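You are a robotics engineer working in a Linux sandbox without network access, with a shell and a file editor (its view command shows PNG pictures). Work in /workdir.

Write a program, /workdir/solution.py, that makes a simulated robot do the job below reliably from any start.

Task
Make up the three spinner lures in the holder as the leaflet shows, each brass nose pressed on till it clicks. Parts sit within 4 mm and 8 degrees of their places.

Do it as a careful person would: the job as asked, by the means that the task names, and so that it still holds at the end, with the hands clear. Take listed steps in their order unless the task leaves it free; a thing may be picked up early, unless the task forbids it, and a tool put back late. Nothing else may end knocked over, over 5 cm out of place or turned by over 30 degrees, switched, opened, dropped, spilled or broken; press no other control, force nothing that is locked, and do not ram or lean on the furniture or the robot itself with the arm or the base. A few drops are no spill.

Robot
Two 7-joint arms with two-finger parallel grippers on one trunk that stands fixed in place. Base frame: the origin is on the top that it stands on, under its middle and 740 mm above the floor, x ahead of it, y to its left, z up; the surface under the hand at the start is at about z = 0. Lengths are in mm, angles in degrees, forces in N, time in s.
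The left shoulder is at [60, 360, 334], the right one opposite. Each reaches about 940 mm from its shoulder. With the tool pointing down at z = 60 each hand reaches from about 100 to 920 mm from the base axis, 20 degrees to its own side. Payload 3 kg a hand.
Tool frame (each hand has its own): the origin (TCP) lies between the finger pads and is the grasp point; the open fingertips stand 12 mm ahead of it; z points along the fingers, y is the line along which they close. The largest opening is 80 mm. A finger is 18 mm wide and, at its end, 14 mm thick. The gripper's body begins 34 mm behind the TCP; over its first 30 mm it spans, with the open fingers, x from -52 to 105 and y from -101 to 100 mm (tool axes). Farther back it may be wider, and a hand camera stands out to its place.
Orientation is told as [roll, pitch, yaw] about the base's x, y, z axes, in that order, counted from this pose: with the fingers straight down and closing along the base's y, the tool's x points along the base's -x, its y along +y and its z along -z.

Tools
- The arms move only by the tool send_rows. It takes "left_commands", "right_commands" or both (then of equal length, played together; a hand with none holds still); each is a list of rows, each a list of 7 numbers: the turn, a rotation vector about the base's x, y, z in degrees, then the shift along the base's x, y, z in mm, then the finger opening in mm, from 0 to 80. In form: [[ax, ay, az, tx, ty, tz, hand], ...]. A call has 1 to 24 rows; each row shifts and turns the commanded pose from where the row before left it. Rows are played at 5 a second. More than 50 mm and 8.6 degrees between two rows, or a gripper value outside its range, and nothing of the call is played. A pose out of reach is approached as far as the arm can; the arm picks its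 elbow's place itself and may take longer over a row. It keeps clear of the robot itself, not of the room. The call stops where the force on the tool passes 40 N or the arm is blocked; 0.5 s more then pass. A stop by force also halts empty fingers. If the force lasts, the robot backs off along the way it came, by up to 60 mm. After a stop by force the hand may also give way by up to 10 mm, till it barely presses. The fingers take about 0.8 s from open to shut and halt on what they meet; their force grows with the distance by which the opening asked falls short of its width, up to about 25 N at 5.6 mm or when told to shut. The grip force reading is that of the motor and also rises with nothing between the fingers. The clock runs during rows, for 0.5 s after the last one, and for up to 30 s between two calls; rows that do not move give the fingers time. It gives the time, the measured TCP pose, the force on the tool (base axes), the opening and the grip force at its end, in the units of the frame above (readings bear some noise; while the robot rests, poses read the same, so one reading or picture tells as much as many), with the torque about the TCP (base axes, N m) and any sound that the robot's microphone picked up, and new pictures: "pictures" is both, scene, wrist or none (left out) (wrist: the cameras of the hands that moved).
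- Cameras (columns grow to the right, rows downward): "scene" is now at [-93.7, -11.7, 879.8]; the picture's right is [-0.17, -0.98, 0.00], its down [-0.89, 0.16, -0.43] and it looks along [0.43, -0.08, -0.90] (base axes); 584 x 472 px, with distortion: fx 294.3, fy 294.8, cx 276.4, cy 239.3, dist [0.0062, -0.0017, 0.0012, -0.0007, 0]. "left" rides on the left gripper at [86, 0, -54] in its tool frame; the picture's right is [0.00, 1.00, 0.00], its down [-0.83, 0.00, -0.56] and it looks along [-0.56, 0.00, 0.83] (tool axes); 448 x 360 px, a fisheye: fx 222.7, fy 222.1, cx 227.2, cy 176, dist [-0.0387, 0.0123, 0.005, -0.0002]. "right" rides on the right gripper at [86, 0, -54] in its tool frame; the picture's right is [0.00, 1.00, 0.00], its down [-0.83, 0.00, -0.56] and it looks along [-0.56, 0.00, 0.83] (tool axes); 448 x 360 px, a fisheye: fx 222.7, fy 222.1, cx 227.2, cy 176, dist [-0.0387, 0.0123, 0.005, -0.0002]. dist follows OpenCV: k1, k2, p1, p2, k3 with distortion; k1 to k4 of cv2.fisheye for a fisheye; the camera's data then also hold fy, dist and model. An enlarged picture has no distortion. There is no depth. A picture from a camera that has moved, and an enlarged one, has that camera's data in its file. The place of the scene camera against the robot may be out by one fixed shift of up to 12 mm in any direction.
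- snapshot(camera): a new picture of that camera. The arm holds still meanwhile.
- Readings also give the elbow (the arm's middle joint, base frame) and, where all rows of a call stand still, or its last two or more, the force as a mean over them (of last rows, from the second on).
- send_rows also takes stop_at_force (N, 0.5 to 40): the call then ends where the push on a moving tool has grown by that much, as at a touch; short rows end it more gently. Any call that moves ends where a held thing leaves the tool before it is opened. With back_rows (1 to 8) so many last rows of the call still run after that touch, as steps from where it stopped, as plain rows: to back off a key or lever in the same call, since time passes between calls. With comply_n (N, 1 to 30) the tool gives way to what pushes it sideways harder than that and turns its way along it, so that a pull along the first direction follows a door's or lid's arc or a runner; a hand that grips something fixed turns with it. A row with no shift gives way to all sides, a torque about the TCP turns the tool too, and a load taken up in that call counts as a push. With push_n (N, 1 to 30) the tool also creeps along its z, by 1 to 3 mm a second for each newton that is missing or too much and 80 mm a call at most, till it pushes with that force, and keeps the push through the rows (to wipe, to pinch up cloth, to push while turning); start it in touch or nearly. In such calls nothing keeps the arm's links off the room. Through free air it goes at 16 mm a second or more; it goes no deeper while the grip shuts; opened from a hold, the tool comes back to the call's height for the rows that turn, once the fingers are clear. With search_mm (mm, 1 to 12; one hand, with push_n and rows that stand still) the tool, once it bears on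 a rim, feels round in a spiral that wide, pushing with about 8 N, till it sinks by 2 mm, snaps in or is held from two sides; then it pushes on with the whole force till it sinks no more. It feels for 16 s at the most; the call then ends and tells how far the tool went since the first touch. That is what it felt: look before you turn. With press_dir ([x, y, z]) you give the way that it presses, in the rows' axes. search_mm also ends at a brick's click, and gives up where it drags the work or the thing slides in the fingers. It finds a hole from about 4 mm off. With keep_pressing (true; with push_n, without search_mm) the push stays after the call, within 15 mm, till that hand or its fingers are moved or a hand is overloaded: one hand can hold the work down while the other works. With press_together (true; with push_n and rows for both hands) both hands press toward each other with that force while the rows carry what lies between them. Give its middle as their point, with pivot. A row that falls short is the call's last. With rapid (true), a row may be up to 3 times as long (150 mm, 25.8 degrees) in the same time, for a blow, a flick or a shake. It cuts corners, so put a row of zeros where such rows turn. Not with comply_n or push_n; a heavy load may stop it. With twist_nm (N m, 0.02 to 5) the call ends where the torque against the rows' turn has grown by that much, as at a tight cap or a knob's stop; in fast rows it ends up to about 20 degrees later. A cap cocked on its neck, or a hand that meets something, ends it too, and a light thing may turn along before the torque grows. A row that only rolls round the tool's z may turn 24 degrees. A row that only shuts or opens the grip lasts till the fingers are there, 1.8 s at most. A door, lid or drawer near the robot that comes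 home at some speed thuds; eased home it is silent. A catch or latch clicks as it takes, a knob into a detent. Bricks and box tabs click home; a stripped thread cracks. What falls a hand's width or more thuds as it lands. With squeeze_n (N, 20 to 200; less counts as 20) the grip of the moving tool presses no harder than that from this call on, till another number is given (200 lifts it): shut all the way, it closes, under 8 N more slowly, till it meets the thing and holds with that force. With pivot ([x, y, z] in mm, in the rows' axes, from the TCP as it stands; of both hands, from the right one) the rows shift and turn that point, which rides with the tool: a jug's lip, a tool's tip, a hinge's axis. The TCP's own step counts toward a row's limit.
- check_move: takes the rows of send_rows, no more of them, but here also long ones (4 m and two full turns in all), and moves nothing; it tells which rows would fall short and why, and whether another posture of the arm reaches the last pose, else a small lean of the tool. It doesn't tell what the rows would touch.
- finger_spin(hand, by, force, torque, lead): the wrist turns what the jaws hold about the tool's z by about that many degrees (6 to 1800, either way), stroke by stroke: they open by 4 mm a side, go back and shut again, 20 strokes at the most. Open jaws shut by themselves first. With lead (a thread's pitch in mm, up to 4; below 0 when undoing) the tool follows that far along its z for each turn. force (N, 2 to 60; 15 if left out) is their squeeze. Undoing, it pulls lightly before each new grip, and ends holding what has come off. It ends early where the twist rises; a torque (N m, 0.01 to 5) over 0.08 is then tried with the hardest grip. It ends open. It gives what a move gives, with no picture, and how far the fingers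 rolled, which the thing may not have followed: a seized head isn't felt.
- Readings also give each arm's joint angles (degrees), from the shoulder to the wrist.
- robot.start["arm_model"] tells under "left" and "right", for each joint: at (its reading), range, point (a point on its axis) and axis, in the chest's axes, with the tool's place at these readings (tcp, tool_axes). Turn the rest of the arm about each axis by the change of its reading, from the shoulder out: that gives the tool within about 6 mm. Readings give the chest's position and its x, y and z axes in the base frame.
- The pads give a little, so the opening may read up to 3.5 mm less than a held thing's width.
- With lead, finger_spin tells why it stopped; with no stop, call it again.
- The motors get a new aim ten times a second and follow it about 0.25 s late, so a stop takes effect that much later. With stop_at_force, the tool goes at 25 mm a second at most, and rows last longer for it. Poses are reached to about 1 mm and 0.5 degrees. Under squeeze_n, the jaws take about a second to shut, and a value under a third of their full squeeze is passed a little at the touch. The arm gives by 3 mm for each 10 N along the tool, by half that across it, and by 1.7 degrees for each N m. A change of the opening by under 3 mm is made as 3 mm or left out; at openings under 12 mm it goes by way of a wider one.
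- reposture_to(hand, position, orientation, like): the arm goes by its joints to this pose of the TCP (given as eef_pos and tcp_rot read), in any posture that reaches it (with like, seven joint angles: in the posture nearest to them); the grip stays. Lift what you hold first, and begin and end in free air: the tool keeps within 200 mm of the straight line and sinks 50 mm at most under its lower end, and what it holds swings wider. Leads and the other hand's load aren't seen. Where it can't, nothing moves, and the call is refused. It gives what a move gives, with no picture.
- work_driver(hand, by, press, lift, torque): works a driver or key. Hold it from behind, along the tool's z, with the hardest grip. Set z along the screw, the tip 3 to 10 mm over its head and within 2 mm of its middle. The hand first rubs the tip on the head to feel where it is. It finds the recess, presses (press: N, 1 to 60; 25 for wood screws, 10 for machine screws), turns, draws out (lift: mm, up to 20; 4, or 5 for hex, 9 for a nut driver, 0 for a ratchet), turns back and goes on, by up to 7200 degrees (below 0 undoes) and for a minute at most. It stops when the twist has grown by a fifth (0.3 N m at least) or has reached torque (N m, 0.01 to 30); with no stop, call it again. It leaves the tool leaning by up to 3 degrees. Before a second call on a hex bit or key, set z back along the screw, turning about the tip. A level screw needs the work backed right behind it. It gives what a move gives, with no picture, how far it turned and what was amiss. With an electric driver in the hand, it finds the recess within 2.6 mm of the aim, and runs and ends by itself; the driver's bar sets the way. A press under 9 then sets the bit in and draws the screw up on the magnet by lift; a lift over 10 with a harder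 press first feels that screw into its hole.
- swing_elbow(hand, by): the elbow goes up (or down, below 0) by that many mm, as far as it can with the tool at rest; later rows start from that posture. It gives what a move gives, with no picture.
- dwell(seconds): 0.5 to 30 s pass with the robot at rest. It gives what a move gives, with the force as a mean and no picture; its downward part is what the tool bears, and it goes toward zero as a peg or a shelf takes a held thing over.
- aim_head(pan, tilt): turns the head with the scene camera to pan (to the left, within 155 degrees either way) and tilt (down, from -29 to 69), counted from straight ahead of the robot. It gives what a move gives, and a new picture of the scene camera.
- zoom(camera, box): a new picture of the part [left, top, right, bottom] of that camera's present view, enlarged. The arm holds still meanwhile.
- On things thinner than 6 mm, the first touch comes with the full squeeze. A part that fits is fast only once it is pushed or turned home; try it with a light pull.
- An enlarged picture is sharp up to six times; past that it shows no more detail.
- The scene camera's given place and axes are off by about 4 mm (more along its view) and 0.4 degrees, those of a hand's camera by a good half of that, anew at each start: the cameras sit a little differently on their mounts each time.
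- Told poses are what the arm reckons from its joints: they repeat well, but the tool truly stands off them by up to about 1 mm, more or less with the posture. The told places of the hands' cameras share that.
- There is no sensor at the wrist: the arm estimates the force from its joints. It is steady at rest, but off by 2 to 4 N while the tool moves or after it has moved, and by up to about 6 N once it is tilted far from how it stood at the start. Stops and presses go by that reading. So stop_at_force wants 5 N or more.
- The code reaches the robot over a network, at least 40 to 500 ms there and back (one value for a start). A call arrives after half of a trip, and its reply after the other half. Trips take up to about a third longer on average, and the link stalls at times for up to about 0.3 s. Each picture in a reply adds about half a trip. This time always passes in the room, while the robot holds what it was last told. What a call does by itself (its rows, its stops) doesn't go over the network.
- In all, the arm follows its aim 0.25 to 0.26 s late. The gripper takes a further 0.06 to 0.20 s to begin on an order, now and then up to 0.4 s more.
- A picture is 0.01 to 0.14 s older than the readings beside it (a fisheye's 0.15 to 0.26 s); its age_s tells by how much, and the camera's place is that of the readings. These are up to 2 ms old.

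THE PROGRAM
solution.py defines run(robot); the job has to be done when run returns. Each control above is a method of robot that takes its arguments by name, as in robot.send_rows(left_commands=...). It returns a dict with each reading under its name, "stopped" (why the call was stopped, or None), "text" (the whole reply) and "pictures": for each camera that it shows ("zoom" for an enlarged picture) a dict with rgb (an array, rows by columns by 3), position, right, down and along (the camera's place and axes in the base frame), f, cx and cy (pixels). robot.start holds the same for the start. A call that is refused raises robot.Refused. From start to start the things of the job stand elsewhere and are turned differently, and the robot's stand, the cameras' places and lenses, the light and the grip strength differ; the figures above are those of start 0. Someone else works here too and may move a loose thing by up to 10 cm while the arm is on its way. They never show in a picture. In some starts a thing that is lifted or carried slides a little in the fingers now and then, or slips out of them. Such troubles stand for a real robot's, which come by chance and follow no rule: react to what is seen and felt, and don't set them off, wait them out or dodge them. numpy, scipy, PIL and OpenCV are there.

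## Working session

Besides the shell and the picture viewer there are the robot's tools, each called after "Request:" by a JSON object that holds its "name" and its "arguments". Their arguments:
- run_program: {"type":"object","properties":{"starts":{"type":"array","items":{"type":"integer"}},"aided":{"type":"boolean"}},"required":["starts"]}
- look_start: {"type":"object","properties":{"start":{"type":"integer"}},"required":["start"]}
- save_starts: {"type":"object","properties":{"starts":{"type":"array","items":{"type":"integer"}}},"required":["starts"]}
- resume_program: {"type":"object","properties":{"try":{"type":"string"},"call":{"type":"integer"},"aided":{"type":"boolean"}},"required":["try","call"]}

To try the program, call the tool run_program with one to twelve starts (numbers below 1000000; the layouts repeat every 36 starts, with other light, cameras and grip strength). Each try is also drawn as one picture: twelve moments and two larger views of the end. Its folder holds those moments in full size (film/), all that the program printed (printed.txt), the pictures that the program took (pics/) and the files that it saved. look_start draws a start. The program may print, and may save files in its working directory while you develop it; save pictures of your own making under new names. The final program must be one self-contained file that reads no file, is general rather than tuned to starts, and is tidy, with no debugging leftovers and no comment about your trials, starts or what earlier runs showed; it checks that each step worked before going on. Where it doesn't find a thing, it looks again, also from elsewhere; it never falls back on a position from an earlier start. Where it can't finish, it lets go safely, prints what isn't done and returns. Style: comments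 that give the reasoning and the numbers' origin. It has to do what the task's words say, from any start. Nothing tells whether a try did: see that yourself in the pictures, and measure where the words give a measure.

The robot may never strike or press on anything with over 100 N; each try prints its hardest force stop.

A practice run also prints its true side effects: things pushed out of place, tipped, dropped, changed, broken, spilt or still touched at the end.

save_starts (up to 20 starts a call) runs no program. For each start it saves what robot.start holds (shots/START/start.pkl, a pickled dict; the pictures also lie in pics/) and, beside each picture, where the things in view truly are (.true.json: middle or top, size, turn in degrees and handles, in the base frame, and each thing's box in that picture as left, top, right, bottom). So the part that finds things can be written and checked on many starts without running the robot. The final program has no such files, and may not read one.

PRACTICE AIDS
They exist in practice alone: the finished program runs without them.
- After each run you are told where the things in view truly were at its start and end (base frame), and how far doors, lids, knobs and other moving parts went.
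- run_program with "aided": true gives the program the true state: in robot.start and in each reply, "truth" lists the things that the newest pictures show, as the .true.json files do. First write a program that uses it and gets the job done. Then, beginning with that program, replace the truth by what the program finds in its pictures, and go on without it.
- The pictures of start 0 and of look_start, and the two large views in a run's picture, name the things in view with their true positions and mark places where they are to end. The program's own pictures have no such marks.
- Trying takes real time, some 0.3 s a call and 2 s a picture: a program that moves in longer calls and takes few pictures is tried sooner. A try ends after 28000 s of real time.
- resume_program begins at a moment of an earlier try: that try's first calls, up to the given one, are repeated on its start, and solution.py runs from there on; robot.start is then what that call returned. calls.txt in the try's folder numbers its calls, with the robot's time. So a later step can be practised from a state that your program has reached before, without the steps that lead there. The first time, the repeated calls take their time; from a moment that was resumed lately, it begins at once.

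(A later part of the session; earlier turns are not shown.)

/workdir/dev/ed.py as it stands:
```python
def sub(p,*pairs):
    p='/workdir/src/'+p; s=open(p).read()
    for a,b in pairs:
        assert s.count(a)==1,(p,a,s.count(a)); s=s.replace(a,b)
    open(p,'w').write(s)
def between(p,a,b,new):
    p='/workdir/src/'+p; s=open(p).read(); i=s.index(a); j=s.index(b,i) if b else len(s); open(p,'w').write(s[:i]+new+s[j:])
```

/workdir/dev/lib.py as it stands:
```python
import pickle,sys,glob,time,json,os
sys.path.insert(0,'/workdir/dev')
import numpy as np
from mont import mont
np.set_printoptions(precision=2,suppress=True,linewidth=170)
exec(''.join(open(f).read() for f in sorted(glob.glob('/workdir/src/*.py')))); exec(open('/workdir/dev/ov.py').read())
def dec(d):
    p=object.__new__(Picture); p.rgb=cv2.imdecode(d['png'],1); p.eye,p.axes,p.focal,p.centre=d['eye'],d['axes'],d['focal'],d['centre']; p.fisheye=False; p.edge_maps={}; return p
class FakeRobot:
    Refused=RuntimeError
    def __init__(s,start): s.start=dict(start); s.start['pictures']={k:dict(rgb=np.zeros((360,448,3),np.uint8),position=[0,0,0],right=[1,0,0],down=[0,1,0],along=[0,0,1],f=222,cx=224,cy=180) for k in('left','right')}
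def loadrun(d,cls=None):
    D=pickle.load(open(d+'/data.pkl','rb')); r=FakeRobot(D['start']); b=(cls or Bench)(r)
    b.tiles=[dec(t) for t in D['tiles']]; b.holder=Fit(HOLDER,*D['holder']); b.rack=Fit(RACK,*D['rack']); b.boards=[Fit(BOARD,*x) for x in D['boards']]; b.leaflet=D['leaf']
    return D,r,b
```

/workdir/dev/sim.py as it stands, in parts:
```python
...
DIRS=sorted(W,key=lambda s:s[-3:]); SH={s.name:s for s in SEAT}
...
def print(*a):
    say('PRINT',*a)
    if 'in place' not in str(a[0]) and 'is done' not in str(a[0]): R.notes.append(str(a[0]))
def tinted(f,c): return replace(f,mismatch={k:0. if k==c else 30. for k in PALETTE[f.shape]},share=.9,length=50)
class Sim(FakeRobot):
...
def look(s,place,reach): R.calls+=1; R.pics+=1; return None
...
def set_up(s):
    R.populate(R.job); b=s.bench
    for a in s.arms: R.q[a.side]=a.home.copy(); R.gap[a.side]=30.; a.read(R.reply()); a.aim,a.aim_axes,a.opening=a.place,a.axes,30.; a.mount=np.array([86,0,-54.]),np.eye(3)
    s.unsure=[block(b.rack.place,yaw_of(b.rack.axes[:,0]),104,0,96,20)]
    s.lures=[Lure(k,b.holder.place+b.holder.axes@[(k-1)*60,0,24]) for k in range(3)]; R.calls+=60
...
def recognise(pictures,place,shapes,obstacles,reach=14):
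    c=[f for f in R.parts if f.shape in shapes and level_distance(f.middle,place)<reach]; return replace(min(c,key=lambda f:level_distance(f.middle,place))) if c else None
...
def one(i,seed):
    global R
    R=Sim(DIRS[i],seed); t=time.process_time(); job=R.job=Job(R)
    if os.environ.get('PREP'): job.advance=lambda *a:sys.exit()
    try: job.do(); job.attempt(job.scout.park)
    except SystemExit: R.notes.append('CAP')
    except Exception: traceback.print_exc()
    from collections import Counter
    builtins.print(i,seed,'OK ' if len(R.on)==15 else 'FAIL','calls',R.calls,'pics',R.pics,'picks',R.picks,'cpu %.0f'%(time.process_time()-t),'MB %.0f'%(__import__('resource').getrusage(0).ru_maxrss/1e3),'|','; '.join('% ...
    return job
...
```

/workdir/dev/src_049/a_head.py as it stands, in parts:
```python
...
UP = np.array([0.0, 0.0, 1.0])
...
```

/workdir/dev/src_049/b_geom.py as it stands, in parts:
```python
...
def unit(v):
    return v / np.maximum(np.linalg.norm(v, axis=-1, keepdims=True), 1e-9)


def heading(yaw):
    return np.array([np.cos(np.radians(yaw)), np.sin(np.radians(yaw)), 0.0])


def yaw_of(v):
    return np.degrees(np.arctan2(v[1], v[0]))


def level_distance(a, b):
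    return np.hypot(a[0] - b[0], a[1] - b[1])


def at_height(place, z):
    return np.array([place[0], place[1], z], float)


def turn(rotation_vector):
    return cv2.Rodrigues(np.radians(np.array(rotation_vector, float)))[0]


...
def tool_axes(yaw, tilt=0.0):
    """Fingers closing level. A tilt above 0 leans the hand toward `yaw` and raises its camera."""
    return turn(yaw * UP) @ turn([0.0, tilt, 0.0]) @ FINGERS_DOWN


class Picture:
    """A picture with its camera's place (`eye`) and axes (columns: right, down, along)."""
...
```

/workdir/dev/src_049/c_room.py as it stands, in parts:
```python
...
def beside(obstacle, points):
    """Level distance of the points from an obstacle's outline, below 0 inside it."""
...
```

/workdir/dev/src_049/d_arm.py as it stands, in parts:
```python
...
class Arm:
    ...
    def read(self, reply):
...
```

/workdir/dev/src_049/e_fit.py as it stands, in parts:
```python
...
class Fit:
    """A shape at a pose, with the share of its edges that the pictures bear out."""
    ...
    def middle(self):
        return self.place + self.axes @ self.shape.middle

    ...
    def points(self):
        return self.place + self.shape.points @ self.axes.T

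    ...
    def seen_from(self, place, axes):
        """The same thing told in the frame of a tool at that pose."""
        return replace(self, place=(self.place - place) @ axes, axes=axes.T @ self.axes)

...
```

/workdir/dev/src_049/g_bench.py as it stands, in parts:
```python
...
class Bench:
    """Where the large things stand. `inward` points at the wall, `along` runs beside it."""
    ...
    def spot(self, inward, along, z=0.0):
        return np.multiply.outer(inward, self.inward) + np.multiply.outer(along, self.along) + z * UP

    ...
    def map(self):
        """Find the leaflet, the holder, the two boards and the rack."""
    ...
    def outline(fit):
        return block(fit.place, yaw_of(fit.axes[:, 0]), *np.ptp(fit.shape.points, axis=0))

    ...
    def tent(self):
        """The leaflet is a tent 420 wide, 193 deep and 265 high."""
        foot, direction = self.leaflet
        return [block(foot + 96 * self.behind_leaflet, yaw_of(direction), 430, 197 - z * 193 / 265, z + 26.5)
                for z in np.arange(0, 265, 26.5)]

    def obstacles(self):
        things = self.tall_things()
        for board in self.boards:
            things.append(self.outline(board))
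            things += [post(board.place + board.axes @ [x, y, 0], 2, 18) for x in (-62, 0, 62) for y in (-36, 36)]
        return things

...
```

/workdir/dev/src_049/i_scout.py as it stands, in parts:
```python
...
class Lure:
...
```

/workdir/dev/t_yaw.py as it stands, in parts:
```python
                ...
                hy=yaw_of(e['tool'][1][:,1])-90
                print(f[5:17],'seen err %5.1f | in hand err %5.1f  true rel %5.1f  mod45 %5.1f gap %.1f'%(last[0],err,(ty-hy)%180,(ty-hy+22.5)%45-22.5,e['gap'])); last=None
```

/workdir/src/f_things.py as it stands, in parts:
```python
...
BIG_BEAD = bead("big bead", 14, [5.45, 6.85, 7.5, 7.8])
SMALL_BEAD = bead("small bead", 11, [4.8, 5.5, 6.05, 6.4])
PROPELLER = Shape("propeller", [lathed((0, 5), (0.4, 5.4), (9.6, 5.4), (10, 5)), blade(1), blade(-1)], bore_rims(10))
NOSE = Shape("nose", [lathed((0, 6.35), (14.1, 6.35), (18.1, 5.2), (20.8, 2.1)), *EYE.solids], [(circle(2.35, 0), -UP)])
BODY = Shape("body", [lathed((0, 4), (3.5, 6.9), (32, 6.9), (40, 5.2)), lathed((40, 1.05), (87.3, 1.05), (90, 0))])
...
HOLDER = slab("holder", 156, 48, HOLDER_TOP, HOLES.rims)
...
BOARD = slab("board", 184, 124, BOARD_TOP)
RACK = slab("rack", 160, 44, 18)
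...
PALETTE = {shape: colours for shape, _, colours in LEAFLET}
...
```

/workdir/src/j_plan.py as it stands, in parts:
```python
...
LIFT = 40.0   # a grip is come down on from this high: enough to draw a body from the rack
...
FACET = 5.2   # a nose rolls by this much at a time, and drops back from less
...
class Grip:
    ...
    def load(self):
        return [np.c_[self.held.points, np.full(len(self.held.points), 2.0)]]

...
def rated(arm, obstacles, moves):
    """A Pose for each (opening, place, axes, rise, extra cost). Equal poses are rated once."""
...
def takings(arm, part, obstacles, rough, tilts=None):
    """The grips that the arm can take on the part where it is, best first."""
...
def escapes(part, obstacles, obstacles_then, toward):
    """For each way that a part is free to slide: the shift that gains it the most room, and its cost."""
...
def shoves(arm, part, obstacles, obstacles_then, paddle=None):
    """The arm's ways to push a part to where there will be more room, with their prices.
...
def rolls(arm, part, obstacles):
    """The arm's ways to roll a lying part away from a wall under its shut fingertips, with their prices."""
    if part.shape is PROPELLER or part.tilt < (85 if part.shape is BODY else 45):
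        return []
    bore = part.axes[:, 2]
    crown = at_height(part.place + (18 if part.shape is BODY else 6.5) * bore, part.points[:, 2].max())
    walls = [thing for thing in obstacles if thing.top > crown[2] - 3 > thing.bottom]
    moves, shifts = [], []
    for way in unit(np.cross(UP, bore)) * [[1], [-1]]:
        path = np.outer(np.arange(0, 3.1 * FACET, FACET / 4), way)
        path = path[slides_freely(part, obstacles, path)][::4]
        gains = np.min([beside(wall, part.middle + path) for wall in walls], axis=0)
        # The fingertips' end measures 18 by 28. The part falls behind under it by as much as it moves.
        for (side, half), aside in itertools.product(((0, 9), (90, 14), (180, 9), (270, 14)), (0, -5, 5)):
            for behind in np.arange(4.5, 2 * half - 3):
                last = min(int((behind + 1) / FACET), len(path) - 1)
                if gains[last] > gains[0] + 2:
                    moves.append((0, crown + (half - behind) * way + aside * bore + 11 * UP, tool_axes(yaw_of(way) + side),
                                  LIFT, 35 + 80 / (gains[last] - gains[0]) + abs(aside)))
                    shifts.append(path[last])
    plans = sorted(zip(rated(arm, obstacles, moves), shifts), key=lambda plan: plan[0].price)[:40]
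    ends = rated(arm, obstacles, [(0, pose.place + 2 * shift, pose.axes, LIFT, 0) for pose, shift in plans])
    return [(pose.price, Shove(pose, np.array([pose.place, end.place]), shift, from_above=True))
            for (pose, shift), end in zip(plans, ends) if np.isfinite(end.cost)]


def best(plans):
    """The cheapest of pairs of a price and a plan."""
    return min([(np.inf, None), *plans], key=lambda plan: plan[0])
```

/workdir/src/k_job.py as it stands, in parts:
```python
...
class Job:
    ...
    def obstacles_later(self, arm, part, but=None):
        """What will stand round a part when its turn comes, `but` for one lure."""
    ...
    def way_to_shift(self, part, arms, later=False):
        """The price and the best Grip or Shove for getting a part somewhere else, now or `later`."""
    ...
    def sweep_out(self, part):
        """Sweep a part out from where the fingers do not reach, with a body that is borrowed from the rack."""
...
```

```bash
cd /workdir; cat > dev/t21.py <<'E'
import sys
src=open('/workdir/dev/sim.py').read().split("def look(s,place")[0]; exec(src)
from dataclasses import replace
def pic(f):
    d=json.load(open(f[:-4]+'.json')); d['rgb']=cv2.imread(f)[...,::-1]; return Picture(d)
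run='/workdir/runs/050_start21'
import builtins; print=builtins.print
def make():
    try: return pickle.load(open('/tmp/s21.pkl','rb'))
    except Exception: pass
    fs=[run+'/pics/%03d_zoom.png'%k for k in (12,13,14,15,16,17,18,19,20,22)]
    whole=pic(run+'/pics/011_scene.png'); side=1 if whole.axes[1,2]<0 else -1
    b=Bench(FakeRobot({'head pan, tilt':[-side,60]})); b.tiles=[pic(f) for f in fs]; b.map()
    nose=recognise([pic(run+'/pics/104_zoom.png'),pic(run+'/pics/106_zoom.png')],np.array([122,28,7.]),[NOSE],b.obstacles(),14)
    apparent=recognise([b.tiles[1]],np.array([122,28,7.]),[NOSE],[],14)
    out=dict(side=side,big=[(f.place,f.axes) for f in (b.holder,b.rack,*b.boards)],leaf=b.leaflet,nose=(nose.place,nose.axes),app=apparent and apparent.middle)
    pickle.dump(out,open('/tmp/s21.pkl','wb')); return out
S=make()
d=[d for d in DIRS if (1 if LITE[d]['start']['head pan, tilt'][0]<0 else -1)==S['side']][0]
R=Sim(d,1); job=R.job=Job(R); b=job.bench; b.leaflet=S['leaf']
b.holder,b.rack,*b.boards=[Fit(sh,*x) for sh,x in zip((HOLDER,RACK,BOARD,BOARD),S['big'])]
sc=job.scout; sc.lures=[Lure(k,b.holder.place+b.holder.axes@[(k-1)*60,0,24]) for k in range(3)]
nose=Fit(NOSE,*S['nose']); sc.parts=[nose]
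def pdesc(p): return '%s cost %.0f room %.1f yaw %.0f tilt %.0f at %s q %s' % (p.arm.side, p.cost, p.room, yaw_of(p.axes[:, 1]) - 90, np.degrees(np.arctan2(p.axes[2, 0], -p.axes[2, 2])), np.round(p.place), np.round(p.posture))
if __name__=='__main__':
    print(S['side'],'nose',nose.middle,nose.axes[:,2],'app',S['app'],[ (x.place,yaw_of(x.axes[:,0])) for x in b.boards],[beside(b.outline(x),nose.points).min() for x in b.boards])
    for arm in sc.arms:
        ob=sc.obstacles(arm,[nose]); then=job.obstacles_later(arm,nose)
        t=takings(arm,nose,ob,True); print(arm.side,'grips',len(t),[pdesc(g.pose) for g in t[:2]])
        print(' escapes',[(np.round(s),round(c)) for s,c in escapes(nose,ob,then,arm.hub)])
        for name,l in (('shoves',shoves(arm,nose,ob,then)),('rolls',rolls(arm,nose,ob))):
            p,s=best(l); print(' ',name,len(l),p,s and (pdesc(s.pose),s.shift))
E
python3 dev/t21.py
```

```text
Traceback (most recent call last):
  File "/workdir/dev/t21.py", line 18, in <module>
    S=make()
  File "/workdir/dev/t21.py", line 15, in make
    apparent=recognise([b.tiles[1]],np.array([122,28,7.]),[NOSE],[],14)
  File "<string>", line 1107, in recognise
  File "<string>", line 762, in scan
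ValueError: too many values to unpack (expected 2)
```

```bash
cd /workdir; sed -i 's/apparent=recognise(\[b.tiles\[1\]\]/apparent=recognise([b.tiles[1],b.tiles[6]]/' dev/t21.py; sed -i 's/,\[NOSE\],\[\],14)/,[NOSE],b.obstacles()[:1],14)/' dev/t21.py; python3 dev/t21.py
```

```text
-1 nose [119.36  24.73   6.35] [0.97 0.23 0.  ] app [121.56  28.07  32.73] [(array([224.71,  19.34,  -0.  ]), np.float64(45.458198160207814)), (array([554.04, 353.51,  -0.  ]), np.float64(45.439019406412704))] [np.float64(7.655426137981195), np.float64(433.1299413463668)]
right grips 0 []
 escapes [(array([21., 12.,  0.]), 99), (array([17., 17.,  0.]), 87), (array([45., 78.,  0.]), 46), (array([23., 87.,  0.]), 35), (array([ 0., 90.,  0.]), 50), (array([-23.,  87.,   0.]), 67), (array([-45.,  78.,   0.]), 86), (array([-17.,  17.,   0.]), 99), (array([-21.,  12.,   0.]), 105), (array([-23.,   6.,   0.]), 110), (array([-24.,   0.,   0.]), 113), (array([-23.,  -6.,   0.]), 113), (array([-21., -12.,   0.]), 112), (array([-17., -17.,   0.]), 108), (array([-12., -21.,   0.]), 111)]
  shoves 0 inf None
  rolls 0 inf None
left grips 0 []
 escapes [(array([21., 12.,  0.]), 99), (array([17., 17.,  0.]), 87), (array([45., 78.,  0.]), 43), (array([23., 87.,  0.]), 32), (array([ 0., 90.,  0.]), 46), (array([-23.,  87.,   0.]), 62), (array([-45.,  78.,   0.]), 81), (array([-17.,  17.,   0.]), 98), (array([-21.,  12.,   0.]), 104), (array([-23.,   6.,   0.]), 110), (array([-24.,   0.,   0.]), 113), (array([-23.,  -6.,   0.]), 113), (array([-21., -12.,   0.]), 112), (array([-17., -17.,   0.]), 108), (array([-12., -21.,   0.]), 112)]
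  shoves 0 inf None
  rolls 0 inf None
```

```bash
cd /workdir; cat src/b_geom.py | sed -n 1,60p; cat dev/ed.py; cat mk.sh; cat dev/ov.py | head -20; python3 - <<'E'
import json,glob
for f in glob.glob('/workdir/runs/050_start21/*.json')+glob.glob('/workdir/runs/050_start21/pics/*true*'): print(f)
E
```

```text
# ---------------------------------------------------------------------------------------------
# Geometry and pictures
# ---------------------------------------------------------------------------------------------

FINGERS_DOWN = np.diag([-1.0, 1.0, -1.0])  # the tool's axes at roll = pitch = yaw = 0


def unit(v):
    return v / np.maximum(np.linalg.norm(v, axis=-1, keepdims=True), 1e-9)


def heading(yaw):
    return np.array([np.cos(np.radians(yaw)), np.sin(np.radians(yaw)), 0.0])


def yaw_of(v):
    return np.degrees(np.arctan2(v[1], v[0]))


def level_distance(a, b):
    return np.hypot(a[0] - b[0], a[1] - b[1])


def at_height(place, z):
    return np.array([place[0], place[1], z], float)


def turn(rotation_vector):
    return cv2.Rodrigues(np.radians(np.array(rotation_vector, float)))[0]


def turn_between(old, new):
    """The rotation vector that takes the old axes to the new ones."""
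    rotation = new @ np.swapaxes(old, -1, -2)
    skew = (rotation - np.swapaxes(rotation, -1, -2))[..., [2, 0, 1], [1, 2, 0]]
    angle = np.arctan2(np.linalg.norm(skew, axis=-1), np.einsum("...ii", rotation) - 1)
    return unit(skew) * np.degrees(angle)[..., None]


def tool_axes(yaw, tilt=0.0):
    """Fingers closing level. A tilt above 0 leans the hand toward `yaw` and raises its camera."""
    return turn(yaw * UP) @ turn([0.0, tilt, 0.0]) @ FINGERS_DOWN


class Picture:
    """A picture with its camera's place (`eye`) and axes (columns: right, down, along)."""

    def __init__(self, data):
        self.rgb = np.ascontiguousarray(data["rgb"])
        self.eye = np.array(data["position"], float)
        self.axes = np.array([data["right"], data["down"], data["along"]], float).T
        self.focal = np.array([data["f"], data.get("fy", data["f"])], float)
        self.centre = np.array([data["cx"], data["cy"]], float)
        self.fisheye = data.get("model") == "fisheye"
        self.edge_maps = {}

    def corrected(self, error):
        """The same picture from a camera shifted by error[:3] and turned by error[3:] (own axes)."""
        other = object.__new__(Picture)
        other.__dict__.update(self.__dict__)
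def sub(p,*pairs):
    p='/workdir/src/'+p; s=open(p).read()
    for a,b in pairs:
        assert s.count(a)==1,(p,a,s.count(a)); s=s.replace(a,b)
    open(p,'w').write(s)
def between(p,a,b,new):
    p='/workdir/src/'+p; s=open(p).read(); i=s.index(a); j=s.index(b,i) if b else len(s); open(p,'w').write(s[:i]+new+s[j:])
#!/bin/sh
cd /workdir; cat src/*.py "$@" > solution.py; python -m pyflakes solution.py 2>/dev/null; python -c "import ast;ast.parse(open('/workdir/solution.py').read())"
def overlay(pic,fits,scale=1,col=(255,0,255)):
    im=cv2.resize(pic.rgb[:,:,::-1],None,fx=scale,fy=scale,interpolation=cv2.INTER_CUBIC).copy()
    for f in fits:
        P,_=f.shape.edges(f.place,f.axes,pic)
        for u in (pic.project(P)+.5)*scale-.5:
            if abs(u).max()<5000: cv2.circle(im,(int(u[0]*16),int(u[1]*16)),12,col,-1,cv2.LINE_AA,4)
    return im
def loadpic(f):
    import json
    d=json.load(open(f[:-4]+'.json')); d['rgb']=cv2.imread(f)[:,:,::-1]; return Picture(d)
def crop(im,pic,X,r,scale,out=440):
    u=pic.project(X)*scale; h=r*pic.pixels_per_mm(X)*scale
    M=np.float32([[out/2/h,0,out/2-u[0]*out/2/h],[0,out/2/h,out/2-u[1]*out/2/h]]); return cv2.warpAffine(im,M,(out,out),flags=cv2.INTER_AREA)
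import pickle,sys,glob,time
from mont import mont
np.set_printoptions(precision=2,suppress=True,linewidth=170)
```

```bash
cd /workdir; cat > /tmp/e1.py <<'E'
exec(open('/workdir/dev/ed.py').read())
between('j_plan.py',"        # The fingertips' end measures 18 by 28.","    plans = sorted(zip(rated(arm, obstacles, moves), shifts), key=lambda plan: plan[0].price)[:40]",
'''        for side, aside, tilt in stances:
            # The fingertips' end measures 18 by 28. The part falls behind under it by as much as it moves.
            axes, half = tool_axes(yaw_of(way) + side, tilt), 14 if side % 180 else 9
            toe = axes @ [-9 * np.sign(tilt), 0, 12]
            for behind in np.arange(4.5, 2 * half - 3):
                last = min(int((behind + 1) / FACET), len(path) - 1)
                if gains[last] > gains[0] + 2:
                    moves.append((0, crown + (half - behind) * way + aside * bore - UP - toe, axes,
                                  LIFT, 35 + 80 / (gains[last] - gains[0]) + abs(aside) + abs(tilt)))
                    shifts.append(path[last])
''')
sub('j_plan.py',("""    moves, shifts = [], []
    for way in unit(np.cross(UP, bore))""","""    # The fingertips bear on it with their flat end or, where the hand has to lean away, with a long edge.
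    stances = [*itertools.product((0, 90, 180, 270), (0, -5, 5), [0]), *itertools.product((90, 270), [0], (-24, -12, 12, 24, 36))]
    moves, shifts = [], []
    for way in unit(np.cross(UP, bore))"""))
E
python3 /tmp/e1.py; cat >> dev/t21.py <<'E'
    print(tool_axes(0,24)@[-9,0,12],tool_axes(0,24)@[9,0,12])
    for gap in (1,2.5,4):
        bd=b.outline(b.boards[0]); n=heading(135.46); f=replace(nose,place=nose.place+np.array([122,28,0])-at_height(nose.middle,0))
        b.boards[0]=replace(b.boards[0],place=b.boards[0].place+n*(beside(bd,f.points).min()-gap)); sc.parts=[f]
        for k in range(4):
            price,plan=job.way_to_shift(f,sc.arms); print(gap,k,f.middle,'gap %.1f'%beside(b.outline(b.boards[0]),f.points).min(),'price %.0f'%price,type(plan).__name__,plan and pdesc(plan.pose),getattr(plan,'shift',''))
            if not isinstance(plan,Shove): break
            f=replace(f,place=f.place+plan.shift); sc.parts=[f]
E
python3 dev/t21.py | grep -v escapes
```

```text
-1 nose [119.36  24.73   6.35] [0.97 0.23 0.  ] app [121.56  28.07  32.73] [(array([224.71,  19.34,  -0.  ]), np.float64(45.458198160207814)), (array([554.04, 353.51,  -0.  ]), np.float64(45.439019406412704))] [np.float64(7.655426137981195), np.float64(433.1299413463668)]
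right grips 0 []
  shoves 0 inf None
  rolls 34 81.67880718851168 ('right cost 82 room 8.7 yaw -167 tilt -24 at [112.  26.  26.] q [  78.   13.   -0.  148.   39.   36. -150.]', array([-2.36, 10.13,  0.  ]))
left grips 0 []
  shoves 0 inf None
  rolls 34 87.57312312889078 ('left cost 88 room 8.7 yaw -167 tilt -24 at [112.  26.  26.] q [  79.    7.   -0.  159.   63.   27. -148.]', array([-2.36, 10.13,  0.  ]))
[  3.34   0.   -14.62] [-13.1   0.   -7.3]
1 0 [122.    28.     6.35] gap 1.0 price 221 Shove right cost 91 room 8.5 yaw -167 tilt -24 at [113.  36.  26.] q [  78.   14.   -0.  146.   38.   37. -150.] [-1.18  5.06  0.  ]
1 1 [120.82  33.06   6.35] gap 5.4 price 212 Shove right cost 82 room 8.7 yaw -167 tilt -24 at [113.  36.  26.] q [  78.   14.   -0.  146.   38.   37. -150.] [-2.36 10.13  0.  ]
1 2 [118.46  43.19   6.35] gap 14.2 price 98 Grip right cost 57 room 3.9 yaw -167 tilt -24 at [113.  42.  16.] q [  78.   17.   -0.  145.   39.   36. -150.] 
2.5 0 [122.    28.     6.35] gap 2.5 price 217 Shove right cost 87 room 5.8 yaw -167 tilt -24 at [114.  31.  26.] q [  78.   14.   -0.  147.   38.   36. -150.] [-2.36 10.13  0.  ]
2.5 1 [119.64  38.13   6.35] gap 11.3 price 160 Grip right cost 123 room 2.0 yaw -167 tilt -24 at [114.  37.  20.] q [  78.   15.   -0.  146.   39.   36. -150.] 
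4 0 [122.    28.     6.35] gap 4.0 price 214 Shove right cost 84 room 7.3 yaw -167 tilt -24 at [114.  31.  26.] q [  78.   14.   -0.  147.   38.   36. -150.] [-2.36 10.13  0.  ]
4 1 [119.64  38.13   6.35] gap 12.8 price 112 Grip right cost 71 room 2.5 yaw -167 tilt -24 at [114.  37.  16.] q [  78.   16.   -0.  146.   39.   36. -151.] 
```

```bash
cd /workdir; cat > dev/mc.py <<'E'
import sys
exec(open('/workdir/dev/sim.py').read().split("if __name__=='__main__':")[0])
P=builtins.print
def trial(i,seed):
    global R
    R=Sim(DIRS[i],seed+1); job=R.job=Job(R); sc=job.scout; sc.set_up(); sc.unsure=[]; b=job.bench; rng=R.rng
    R.parts[:]=[p for p in R.parts if p.shape is BODY]
    sh=[NOSE,NOSE,BIG_BEAD,SMALL_BEAD,PROPELLER][rng.integers(5)]
    while True:
        X=b.spot(rng.uniform(-65,310),rng.uniform(20,790)); f=Fit(sh,X,turn(rng.uniform(0,360)*UP)@turn([0,90*(sh is NOSE),0])); f=replace(f,place=f.place-f.points[:,2].min()*UP)
        things=b.obstacles(); g=min(beside(t,f.points).min()-(30 if t.top>120 and not t.bottom else 0) for t in things if not t.bottom); r=np.hypot(*f.middle[:2])
        if g>1.5 and level_distance(X,b.spot(-212,297))>155 and (g<14 or r<160): break
    f=tinted(f,PALETTE[sh][0]); R.parts.append(f); sc.parts=[replace(p) for p in R.parts]; f0=f.middle; t=time.process_time(); steps=[]
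    f=sc.parts[-1]; ok=False
    for k in range(5):
        price,plan=job.way_to_shift(f,sc.arms)
        if r<140 and price>250:
            _p=Job.pick
            class Done(Exception): pass
            def stop(*a): raise Done
            Job.pick=stop
            try: job.sweep_out(f)
            except Done: steps.append('sweep'); ok=True
            except Hopeless: pass
            Job.pick=_p
            if ok: break
        if plan is None: break
        steps.append('%s%.0f'%('G' if isinstance(plan,Grip) else 'R' if plan.from_above else 'S',price))
        if isinstance(plan,Grip): ok=True; break
        f=sc.parts[-1]=replace(f,place=f.place+plan.shift)
    P('OK  ' if ok else 'FAIL',i,seed,sh.name,np.round(f0[:2]),'r %.0f gap %.1f'%(r,g),steps,'cpu %.0f'%(time.process_time()-t),flush=True)
    return job,f
if __name__=='__main__':
    for s in range(int(sys.argv[1]),int(sys.argv[2])): trial(s%20,s)
E
export OMP_NUM_THREADS=1 OPENBLAS_NUM_THREADS=1; (timeout 100 python3 dev/mc.py 0 300 > /tmp/mc0.txt 2>&1 &) ; timeout 100 python3 dev/mc.py 300 600 > /tmp/mc1.txt 2>&1; cat /tmp/mc0.txt /tmp/mc1.txt | grep -c OK; cat /tmp/mc0.txt /tmp/mc1.txt | grep -v '^OK'; cat /tmp/mc0.txt /tmp/mc1.txt | grep -E "sweep|'S|'R" | head -50
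```

```text
26
FAIL 13 13 nose [365. -32.] r 366 gap 6.9 [] cpu 2
FAIL 4 304 propeller [388. 180.] r 428 gap 1.7 [] cpu 1
FAIL 8 308 propeller [499. 124.] r 514 gap 9.3 [] cpu 2
OK   0 0 small bead [76. 42.] r 87 gap 31.2 ['sweep'] cpu 43
OK   10 10 nose [ 276. -197.] r 339 gap 3.4 ['R201', 'G190'] cpu 4
OK   12 12 propeller [69. -0.] r 69 gap 5.7 ['sweep'] cpu 21
OK   15 15 nose [406. 161.] r 437 gap 9.0 ['R284', 'R268', 'G216'] cpu 5
OK   7 307 nose [ 82. -24.] r 85 gap 23.9 ['sweep'] cpu 53
```

```bash
cd /workdir; cat > dev/mc2.py <<'E'
import sys
exec(open('/workdir/dev/mc.py').read().split("if __name__=='__main__':\n    for s in range(int(sys")[0])
for s in map(int,sys.argv[1:]):
    job,f=trial(s%20,s); b=job.bench; sc=job.scout
    P('  gaps: holder %.1f rack %.1f boards %s tent %.1f'%(beside(b.outline(b.holder),f.points).min(),beside(b.outline(b.rack),f.points).min(),[round(beside(b.outline(x),f.points).min(),1) for x in b.boards],beside(b.tent()[0],f.points).min()),'in holder frame',f.seen_from(b.holder.place,b.holder.axes).middle,'rack',b.rack.seen_from(b.holder.place,b.holder.axes).middle)
    P('  later',job.way_to_shift(f,sc.arms,later=True)[0]); sc.parts=[f]; P('  no bodies',job.way_to_shift(f,sc.arms)[0])
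E
export OMP_NUM_THREADS=1 OPENBLAS_NUM_THREADS=1; python3 dev/mc2.py 13 304 308
```

```text
FAIL 13 13 nose [365. -32.] r 366 gap 6.9 [] cpu 2
  gaps: holder 111.7 rack 6.9 boards [np.float64(155.3), np.float64(135.8)] tent 71.1 in holder frame [-19.66 146.62   6.35] rack [ -5.44 105.99   9.  ]
  later 187.41656882040166
  no bodies 187.41656882040166
FAIL 4 304 propeller [388. 180.] r 428 gap 1.7 [] cpu 1
  gaps: holder 14.5 rack 1.7 boards [np.float64(137.2), np.float64(96.5)] tent 179.4 in holder frame [  1.74 -57.53   5.  ] rack [  -4.46 -100.18    9.  ]
  later 137.01349957222402
  no bodies 125.0899718563366
FAIL 8 308 propeller [499. 124.] r 514 gap 9.3 [] cpu 2
  gaps: holder 131.0 rack 9.3 boards [np.float64(196.7), np.float64(123.8)] tent 57.5 in holder frame [  39.62 -176.33    5.  ] rack [  -5.39 -122.44    9.  ]
  later 7.662635647387988
  no bodies 7.662635647387988
```

```bash
cd /workdir; cat > dev/only_prep.py <<'E'

Job.fit = lambda self, shape, lure: None
E
./mk.sh dev/hook.py dev/only_prep.py; tail -5 solution.py
```

```text
    if r is not None and not isinstance(r, Setback): log('EXCEPTION', ''.join(traceback.format_exception(r)))
    return r
Job.attempt = _a

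Job.fit = lambda self, shape, lure: None
```

Request:
{"name": "run_program", "arguments": {"starts": [21], "aided": true}}

```text
start 21: the program ran to its end; ended at 544 s after 277 calls; force stops 0; side effects: none; picture: runs/051_start21/film.png
truly, at the start (base frame, mm): yellow lure body middle [392.0, 113.0, 49.0], turned -138.0 degrees; big red bead middle [272.0, 115.0, 7.0], turned -157.0 degrees; gold propeller middle [695.0, 452.0, 5.0], turned -149.0 degrees; small black bead middle [330.0, 303.0, 6.0], turned -5.0 degrees; green lure body middle [469.0, 182.0, 49.0], turned -138.0 degrees; big orange bead middle [562.0, 253.0, 8.0], turned 96.0 degrees; silver propeller middle [127.0, 109.0, 5.0], turned -117.0 degrees; blue lure body middle [431.0, 148.0, 49.0], turned -138.0 degrees; big pink bead middle [112.0, -64.0, 7.0], turned -94.0 degrees; gold propeller middle [482.0, 442.0, 5.0], turned 9.0 degrees; small yellow bead middle [367.0, 344.0, 6.0], turned 176.0 degrees; brass nose middle [274.0, -75.0, 7.0], turned 147.0 degrees; brass nose middle [518.0, 220.0, 7.0], turned -118.0 degrees; brass nose middle [122.0, 28.0, 7.0], turned 13.0 degrees; leaflet middle [579.0, 9.0, 133.0], turned -145.0 degrees; bead board middle [548.0, 350.0, 9.0], turned -135.0 degrees
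truly, at the end (base frame, mm): yellow lure body middle [392.0, 113.0, 49.0], turned -138.0 degrees; big red bead middle [272.0, 115.0, 7.0], turned -157.0 degrees; gold propeller middle [695.0, 452.0, 5.0], turned -149.0 degrees; small black bead middle [330.0, 303.0, 6.0], turned -5.0 degrees; green lure body middle [469.0, 182.0, 49.0], turned -138.0 degrees; big orange bead middle [562.0, 253.0, 8.0], turned 96.0 degrees; silver propeller middle [127.0, 109.0, 5.0], turned -117.0 degrees; small white bead middle [160.0, -38.0, 18.0], turned -28.0 degrees; blue lure body middle [431.0, 148.0, 49.0], turned -138.0 degrees; big pink bead middle [233.0, 43.0, 19.0], turned -48.0 degrees; gold propeller middle [482.0, 442.0, 5.0], turned 9.0 degrees; small yellow bead middle [367.0, 344.0, 6.0], turned 176.0 degrees; brass nose middle [274.0, -75.0, 7.0], turned 147.0 degrees; brass nose middle [518.0, 220.0, 7.0], turned -118.0 degrees; brass nose middle [185.0, 8.0, 26.0], turned -162.0 degrees
no arm finds a way there
the nose is no longer where it was
The yellow lure is done.
The green lure is done.
The blue lure is done.
```

```bash
cd /workdir; ls -ld --time-style=full-iso runs/04[5-9]* runs/05*; for r in runs/04[7-9]* runs/05*; do echo $r $(wc -l < $r/calls.txt) $(ls $r/pics | wc -l) $(stat -c %y $r/solution.py | cut -c12-19) $(stat -c %y $r/pics/000_scene.png | cut -c12-19) $(stat -c %y $r/film.png | cut -c12-19); done; grep -v "^ " runs/051_start21/log.txt | cut -c1-220 | tail -60; uptime
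```

```text
drwxr-xr-x 4 agent agent 4096 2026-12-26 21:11:08.133767482 +0000 runs/045_start360
drwxr-xr-x 4 agent agent 4096 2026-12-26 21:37:47.073695675 +0000 runs/046_start360
drwxr-xr-x 4 agent agent 4096 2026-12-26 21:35:11.973702640 +0000 runs/046_start364
drwxr-xr-x 4 agent agent 4096 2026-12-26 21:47:33.973669318 +0000 runs/046_start365
drwxr-xr-x 4 agent agent 4096 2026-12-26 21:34:20.865704936 +0000 runs/046_start366
drwxr-xr-x 4 agent agent 4096 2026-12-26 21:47:22.469669835 +0000 runs/046_start409
drwxr-xr-x 4 agent agent 4096 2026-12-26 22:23:40.821572007 +0000 runs/047_start365
drwxr-xr-x 4 agent agent 4096 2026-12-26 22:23:41.981571955 +0000 runs/047_start367
drwxr-xr-x 4 agent agent 4096 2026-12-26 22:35:23.313540459 +0000 runs/047_start368
drwxr-xr-x 4 agent agent 4096 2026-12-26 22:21:34.689577672 +0000 runs/047_start370
drwxr-xr-x 4 agent agent 4096 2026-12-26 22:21:29.313577913 +0000 runs/047_start371
drwxr-xr-x 4 agent agent 4096 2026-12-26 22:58:20.009478633 +0000 runs/048_start368
drwxr-xr-x 4 agent agent 4096 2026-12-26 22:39:02.457530618 +0000 runs/048_start372
drwxr-xr-x 4 agent agent 4096 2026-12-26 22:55:06.161487339 +0000 runs/048_start374
drwxr-xr-x 4 agent agent 4096 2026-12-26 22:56:30.673483543 +0000 runs/048_start375
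drwxr-xr-x 4 agent agent 4096 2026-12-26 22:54:25.629489159 +0000 runs/048_start376
drwxr-xr-x 4 agent agent 4096 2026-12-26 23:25:17.037406014 +0000 runs/049_start372
drwxr-xr-x 4 agent agent 4096 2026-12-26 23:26:33.413402584 +0000 runs/049_start377
drwxr-xr-x 4 agent agent 4096 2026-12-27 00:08:25.541289768 +0000 runs/050_start20
drwxr-xr-x 4 agent agent 4096 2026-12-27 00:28:33.481235520 +0000 runs/050_start21
drwxr-xr-x 4 agent agent 4096 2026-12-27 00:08:50.641288640 +0000 runs/050_start22
drwxr-xr-x 4 agent agent 4096 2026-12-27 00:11:14.661282173 +0000 runs/050_start23
drwxr-xr-x 4 agent agent 4096 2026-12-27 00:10:02.605285409 +0000 runs/050_start24
drwxr-xr-x 4 agent agent 4096 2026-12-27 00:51:03.225174905 +0000 runs/051_start21
runs/047_start365 864 374 22:04:04 00:00:00 00:00:00
runs/047_start367 925 382 22:04:03 00:00:00 00:00:00
runs/047_start368 1317 650 22:04:04 00:00:00 00:00:00
runs/047_start370 892 408 22:04:18 00:00:00 00:00:00
runs/047_start371 846 360 22:04:04 00:00:00 00:00:00
runs/048_start368 875 368 22:38:00 00:00:00 00:00:00
runs/048_start372 41 72 22:38:15 00:00:00 00:00:00
runs/048_start374 830 356 22:38:00 00:00:00 00:00:00
runs/048_start375 888 380 22:38:00 00:00:00 00:00:00
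runs/048_start376 786 344 22:38:02 00:00:00 00:00:00
runs/049_start372 857 390 23:07:38 00:00:00 00:00:00
runs/049_start377 900 380 23:07:38 00:00:00 00:00:00
runs/050_start20 861 372 23:27:25 00:00:00 00:00:00
runs/050_start21 1169 600 23:27:24 00:00:00 00:00:00
runs/050_start22 866 398 23:27:25 00:00:00 00:00:00
runs/050_start23 921 400 23:27:26 00:00:00 00:00:00
runs/050_start24 913 372 23:27:40 00:00:00 00:00:00
runs/051_start21 277 184 00:36:09 00:00:00 00:00:00
[105 174s]  inspect right nw [ 15. 500.] yellow small bead share 0.95 at [366.36 343.85   0.  ] tilt 0.0 yaw -0 | ('small yellow bead', array([-0.64, -0.15, -0.5 ]), 0) 3s
[115 195s]  inspect left nw [207. 526.] brass nose share 0.86 at [523.96 232.16   6.35] tilt 90.0 yaw -28 | ('brass nose', array([-0.33,  0.24, -0.65]), 90) 4s
[120 205s]  inspect left nw [216. 575.] orange big bead share 0.83 at [564.54 248.7    4.78] tilt 51.9 yaw 115 | ('big orange bead', array([-0.78,  0.1 ,  1.1 ]), 127) 3s
[125 214s]  inspect left nw [ 29. 650.] gold propeller share 0.83 at [481.85 441.27   0.  ] tilt 0.0 yaw 9 | ('gold propeller', array([-0.15, -0.73,  0.  ]), 0) 3s
[131 224s]  inspect left nw [168. 806.] gold propeller share 0.84 at [694.67 452.08   0.  ] tilt 0.0 yaw 31 | ('gold propeller', array([-0.33,  0.08,  0.  ]), 0) 3s
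[140 240s]  inspect right nw [ 18. 154.] silver propeller share 0.74 at [126.62 108.71   0.  ] tilt 0.0 yaw -117 | ('silver propeller', array([-0.38, -0.29,  0.  ]), 0) 3s
[147 253s]  inspect right nw [ 20. 443.] black small bead share 0.94 at [330.51 303.66   0.  ] tilt 0.0 yaw 0 | ('small black bead', array([ 0.51,  0.66, -0.5 ]), 0) 3s
[147 253s] head [-2.93  2.28 -1.5  -0.19  0.04  0.49] 13 rack [430.04 148.42  -0.  ] boards [array([216.11,  19.11,  -0.  ]), array([546.78, 349.83,  -0.  ])]
[147 253s]  shift? big bead [272.18 115.63   7.  ] later 29 Grip 2s
[147 253s]  shift? small bead [366.36 343.85   5.5 ] later 20 Grip 2s
[147 253s]  shift? nose [519.11 222.96   6.35] later 98 Grip 2s
[147 253s]  shift? nose [519.11 222.96   6.35]  119 Grip 2s
[147 253s]  shift? small bead [330.51 303.66   5.5 ] later 32 Grip 1s
[147 253s]  shift? big bead [112.49 -64.58   7.  ]  18 Grip 2s
[147 253s] PRINT moving the pink big bead to where there is more room
[151 278s]    travel: no clear way for the left arm [-58. -10.  -2. 125.  -0.  65.   0.] [  83.    2.   -0.  151.    0.   26. -142.]
[151 278s]    travel: no clear way for the left arm [-58. -10.  -2. 125.  -0.  65.   0.] [  83.    2.   -0.  151.    0.   26. -112.]
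[158 294s]  inspect right nw [125.  34.] pink big bead share 0.96 at [112.37 -64.58   0.  ] tilt 0.0 yaw -1 | ('big pink bead', array([ 0.37, -0.58,  0.  ]), 0) 8s
[158 294s]  shift? big bead [112.37 -64.58   7.  ]  20 Grip 1s
[158 294s]  pick big bead 27.6 left cost 18 room 9.6 yaw -255 tilt -24 at [112.37 -64.58  16.12] q [  82.   22.    0.  133.    4.   49. -176.]
[160 301s]    travel: no clear way for the left arm [-58. -10.  -2. 125.  -0.  65.   0.] [  82.   22.    0.  133.    4.   49. -176.]
[160 301s] PRINT no arm finds a way there
[160 301s]  shift? big bead [112.37 -64.58   7.  ]  28 Grip 2s
[160 301s] PRINT moving the pink big bead to where there is more room
[167 318s]  inspect right nw [125.  34.] pink big bead share 0.90 at [112.54 -64.54   0.  ] tilt 0.0 yaw 0 | ('big pink bead', array([ 0.54, -0.54,  0.  ]), 0) 1s
[167 318s]  shift? big bead [112.54 -64.54   7.  ]  28 Grip 1s
[167 318s]  pick big bead 27.6 right cost 28 room 12.8 yaw -195 tilt -24 at [112.54 -64.54  16.12] q [  78.    5.   -0.  164.   71.   25. -155.]
[173 332s]   gap 15.0 held [ 6.52  0.02 14.28]
[176 340s]   let go at [233.4  42.8  27.4] F [-1.5  0.2 -1.2] gap 14.7 tilt -24 part [233.55  42.89  11.7 ] tilt 0
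[183 350s]  inspect right nw [135. 195.] pink big bead share 0.90 at [232.78  42.23  12.  ] tilt 0.0 yaw 1 | ('big pink bead', array([-0.22, -0.77,  0.  ]), 0) 1s
[183 350s]  shift? nose [118.9   26.62   6.35]  226 Shove 2s
[183 350s] PRINT moving the brass nose to where there is more room
[188 359s]  inspect right nw [ 65. 103.] brass nose share 0.83 at [109.    24.5    6.35] tilt 90.0 yaw 103 | ('brass nose', array([ 0.14, -0.52, -0.65]), 90) 2s
[188 359s]  shift? nose [119.14  26.8    6.35]  227 Shove 2s
[188 359s]  shove brass nose share 0.83 at [109.    24.5    6.35] tilt 90.0 yaw 103 | ('brass nose', array([ 0.14, -0.52, -0.65]), 90) by [-2.3  10.14  0.  ] stroke [[111.3, 28.6, 26.3], [106.7, 48.9, 26.3]] DRAG right c
[195 376s]    stopped: stopped in row 6 (right hand): the force on the tool changed by as much as was asked; the  [('right', [110.6, 28.5, 28.0], [-0.5, -0.4, -1.8])]
[196 377s]     loaded aim [110.6  28.5  26.3] at [110.6  28.9  27.4] F [-1.1  0.2  0.7] gap 0.0
[197 380s]     loaded aim [106.01  48.79  26.3 ] at [106.4  49.   27.1] F [-1.8  0.3  1.2] gap 0.0
[198 383s]   shoved to [116.85  36.94   6.35]
[203 389s]  inspect right nw [ 57. 109.] None 2s
[208 398s]  inspect right nw [ 57. 109.] None 2s
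[208 398s] PRINT the nose is no longer where it was
[209 402s] SWEEP 1
[218 418s]  inspect right nw [ 56. 109.] None 5s
[223 429s]  inspect right nw [146. 218.] None 5s
[228 442s]  inspect right nw [107. 260.] None 4s
[228 442s] SURVEY
[248 472s]  inspect right nw [ 54. 110.] brass nose share 0.74 at [105.81  36.43   6.35] tilt 90.0 yaw 103 | ('brass nose', array([-0.04, -0.62,  0.35]), 90) 4s
[248 472s]  shift? nose [115.96  38.7    6.35]  168 Grip 2s
[248 472s] PRINT moving the brass nose to where there is more room
[255 493s]  inspect right nw [ 55. 109.] brass nose share 0.71 at [106.14  37.04   6.34] tilt 90.0 yaw -78 | ('brass nose', array([ 0.32, -0.15,  0.34]), 90) 3s
[255 493s]  shift? nose [116.31  39.21   6.34]  203 Grip 1s
[255 493s]  pick nose 21.625526318139833 right cost 164 room 2.9 yaw -183 tilt -24 at [109.32  39.57  19.92] q [  80.   15.   -0.  148.   51.   31. -145.]
[263 513s]   gap 11.5 held [ 3.46  2.71 14.39]
[268 528s]   let go at [191.7  -0.7  28.8] F [-1.4  1.6 -0.8] gap 11.5 tilt 50 part [184.24  10.6   22.23] tilt 22
[275 538s]  inspect right nw [120. 135.] brass nose share 0.83 at [184.62   7.16  12.  ] tilt 0.0 yaw 17 | ('brass nose', array([-0.38, -0.84, -0.52]), 0) 2s
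[277 543s] PRINT The yellow lure is done.
[277 543s] PRINT The green lure is done.
[277 543s] PRINT The blue lure is done.
[277 543s] cpu 134 MB 336
 00:51:17 up 21:17,  0 users,  load average: 0.02, 0.12, 0.22
```

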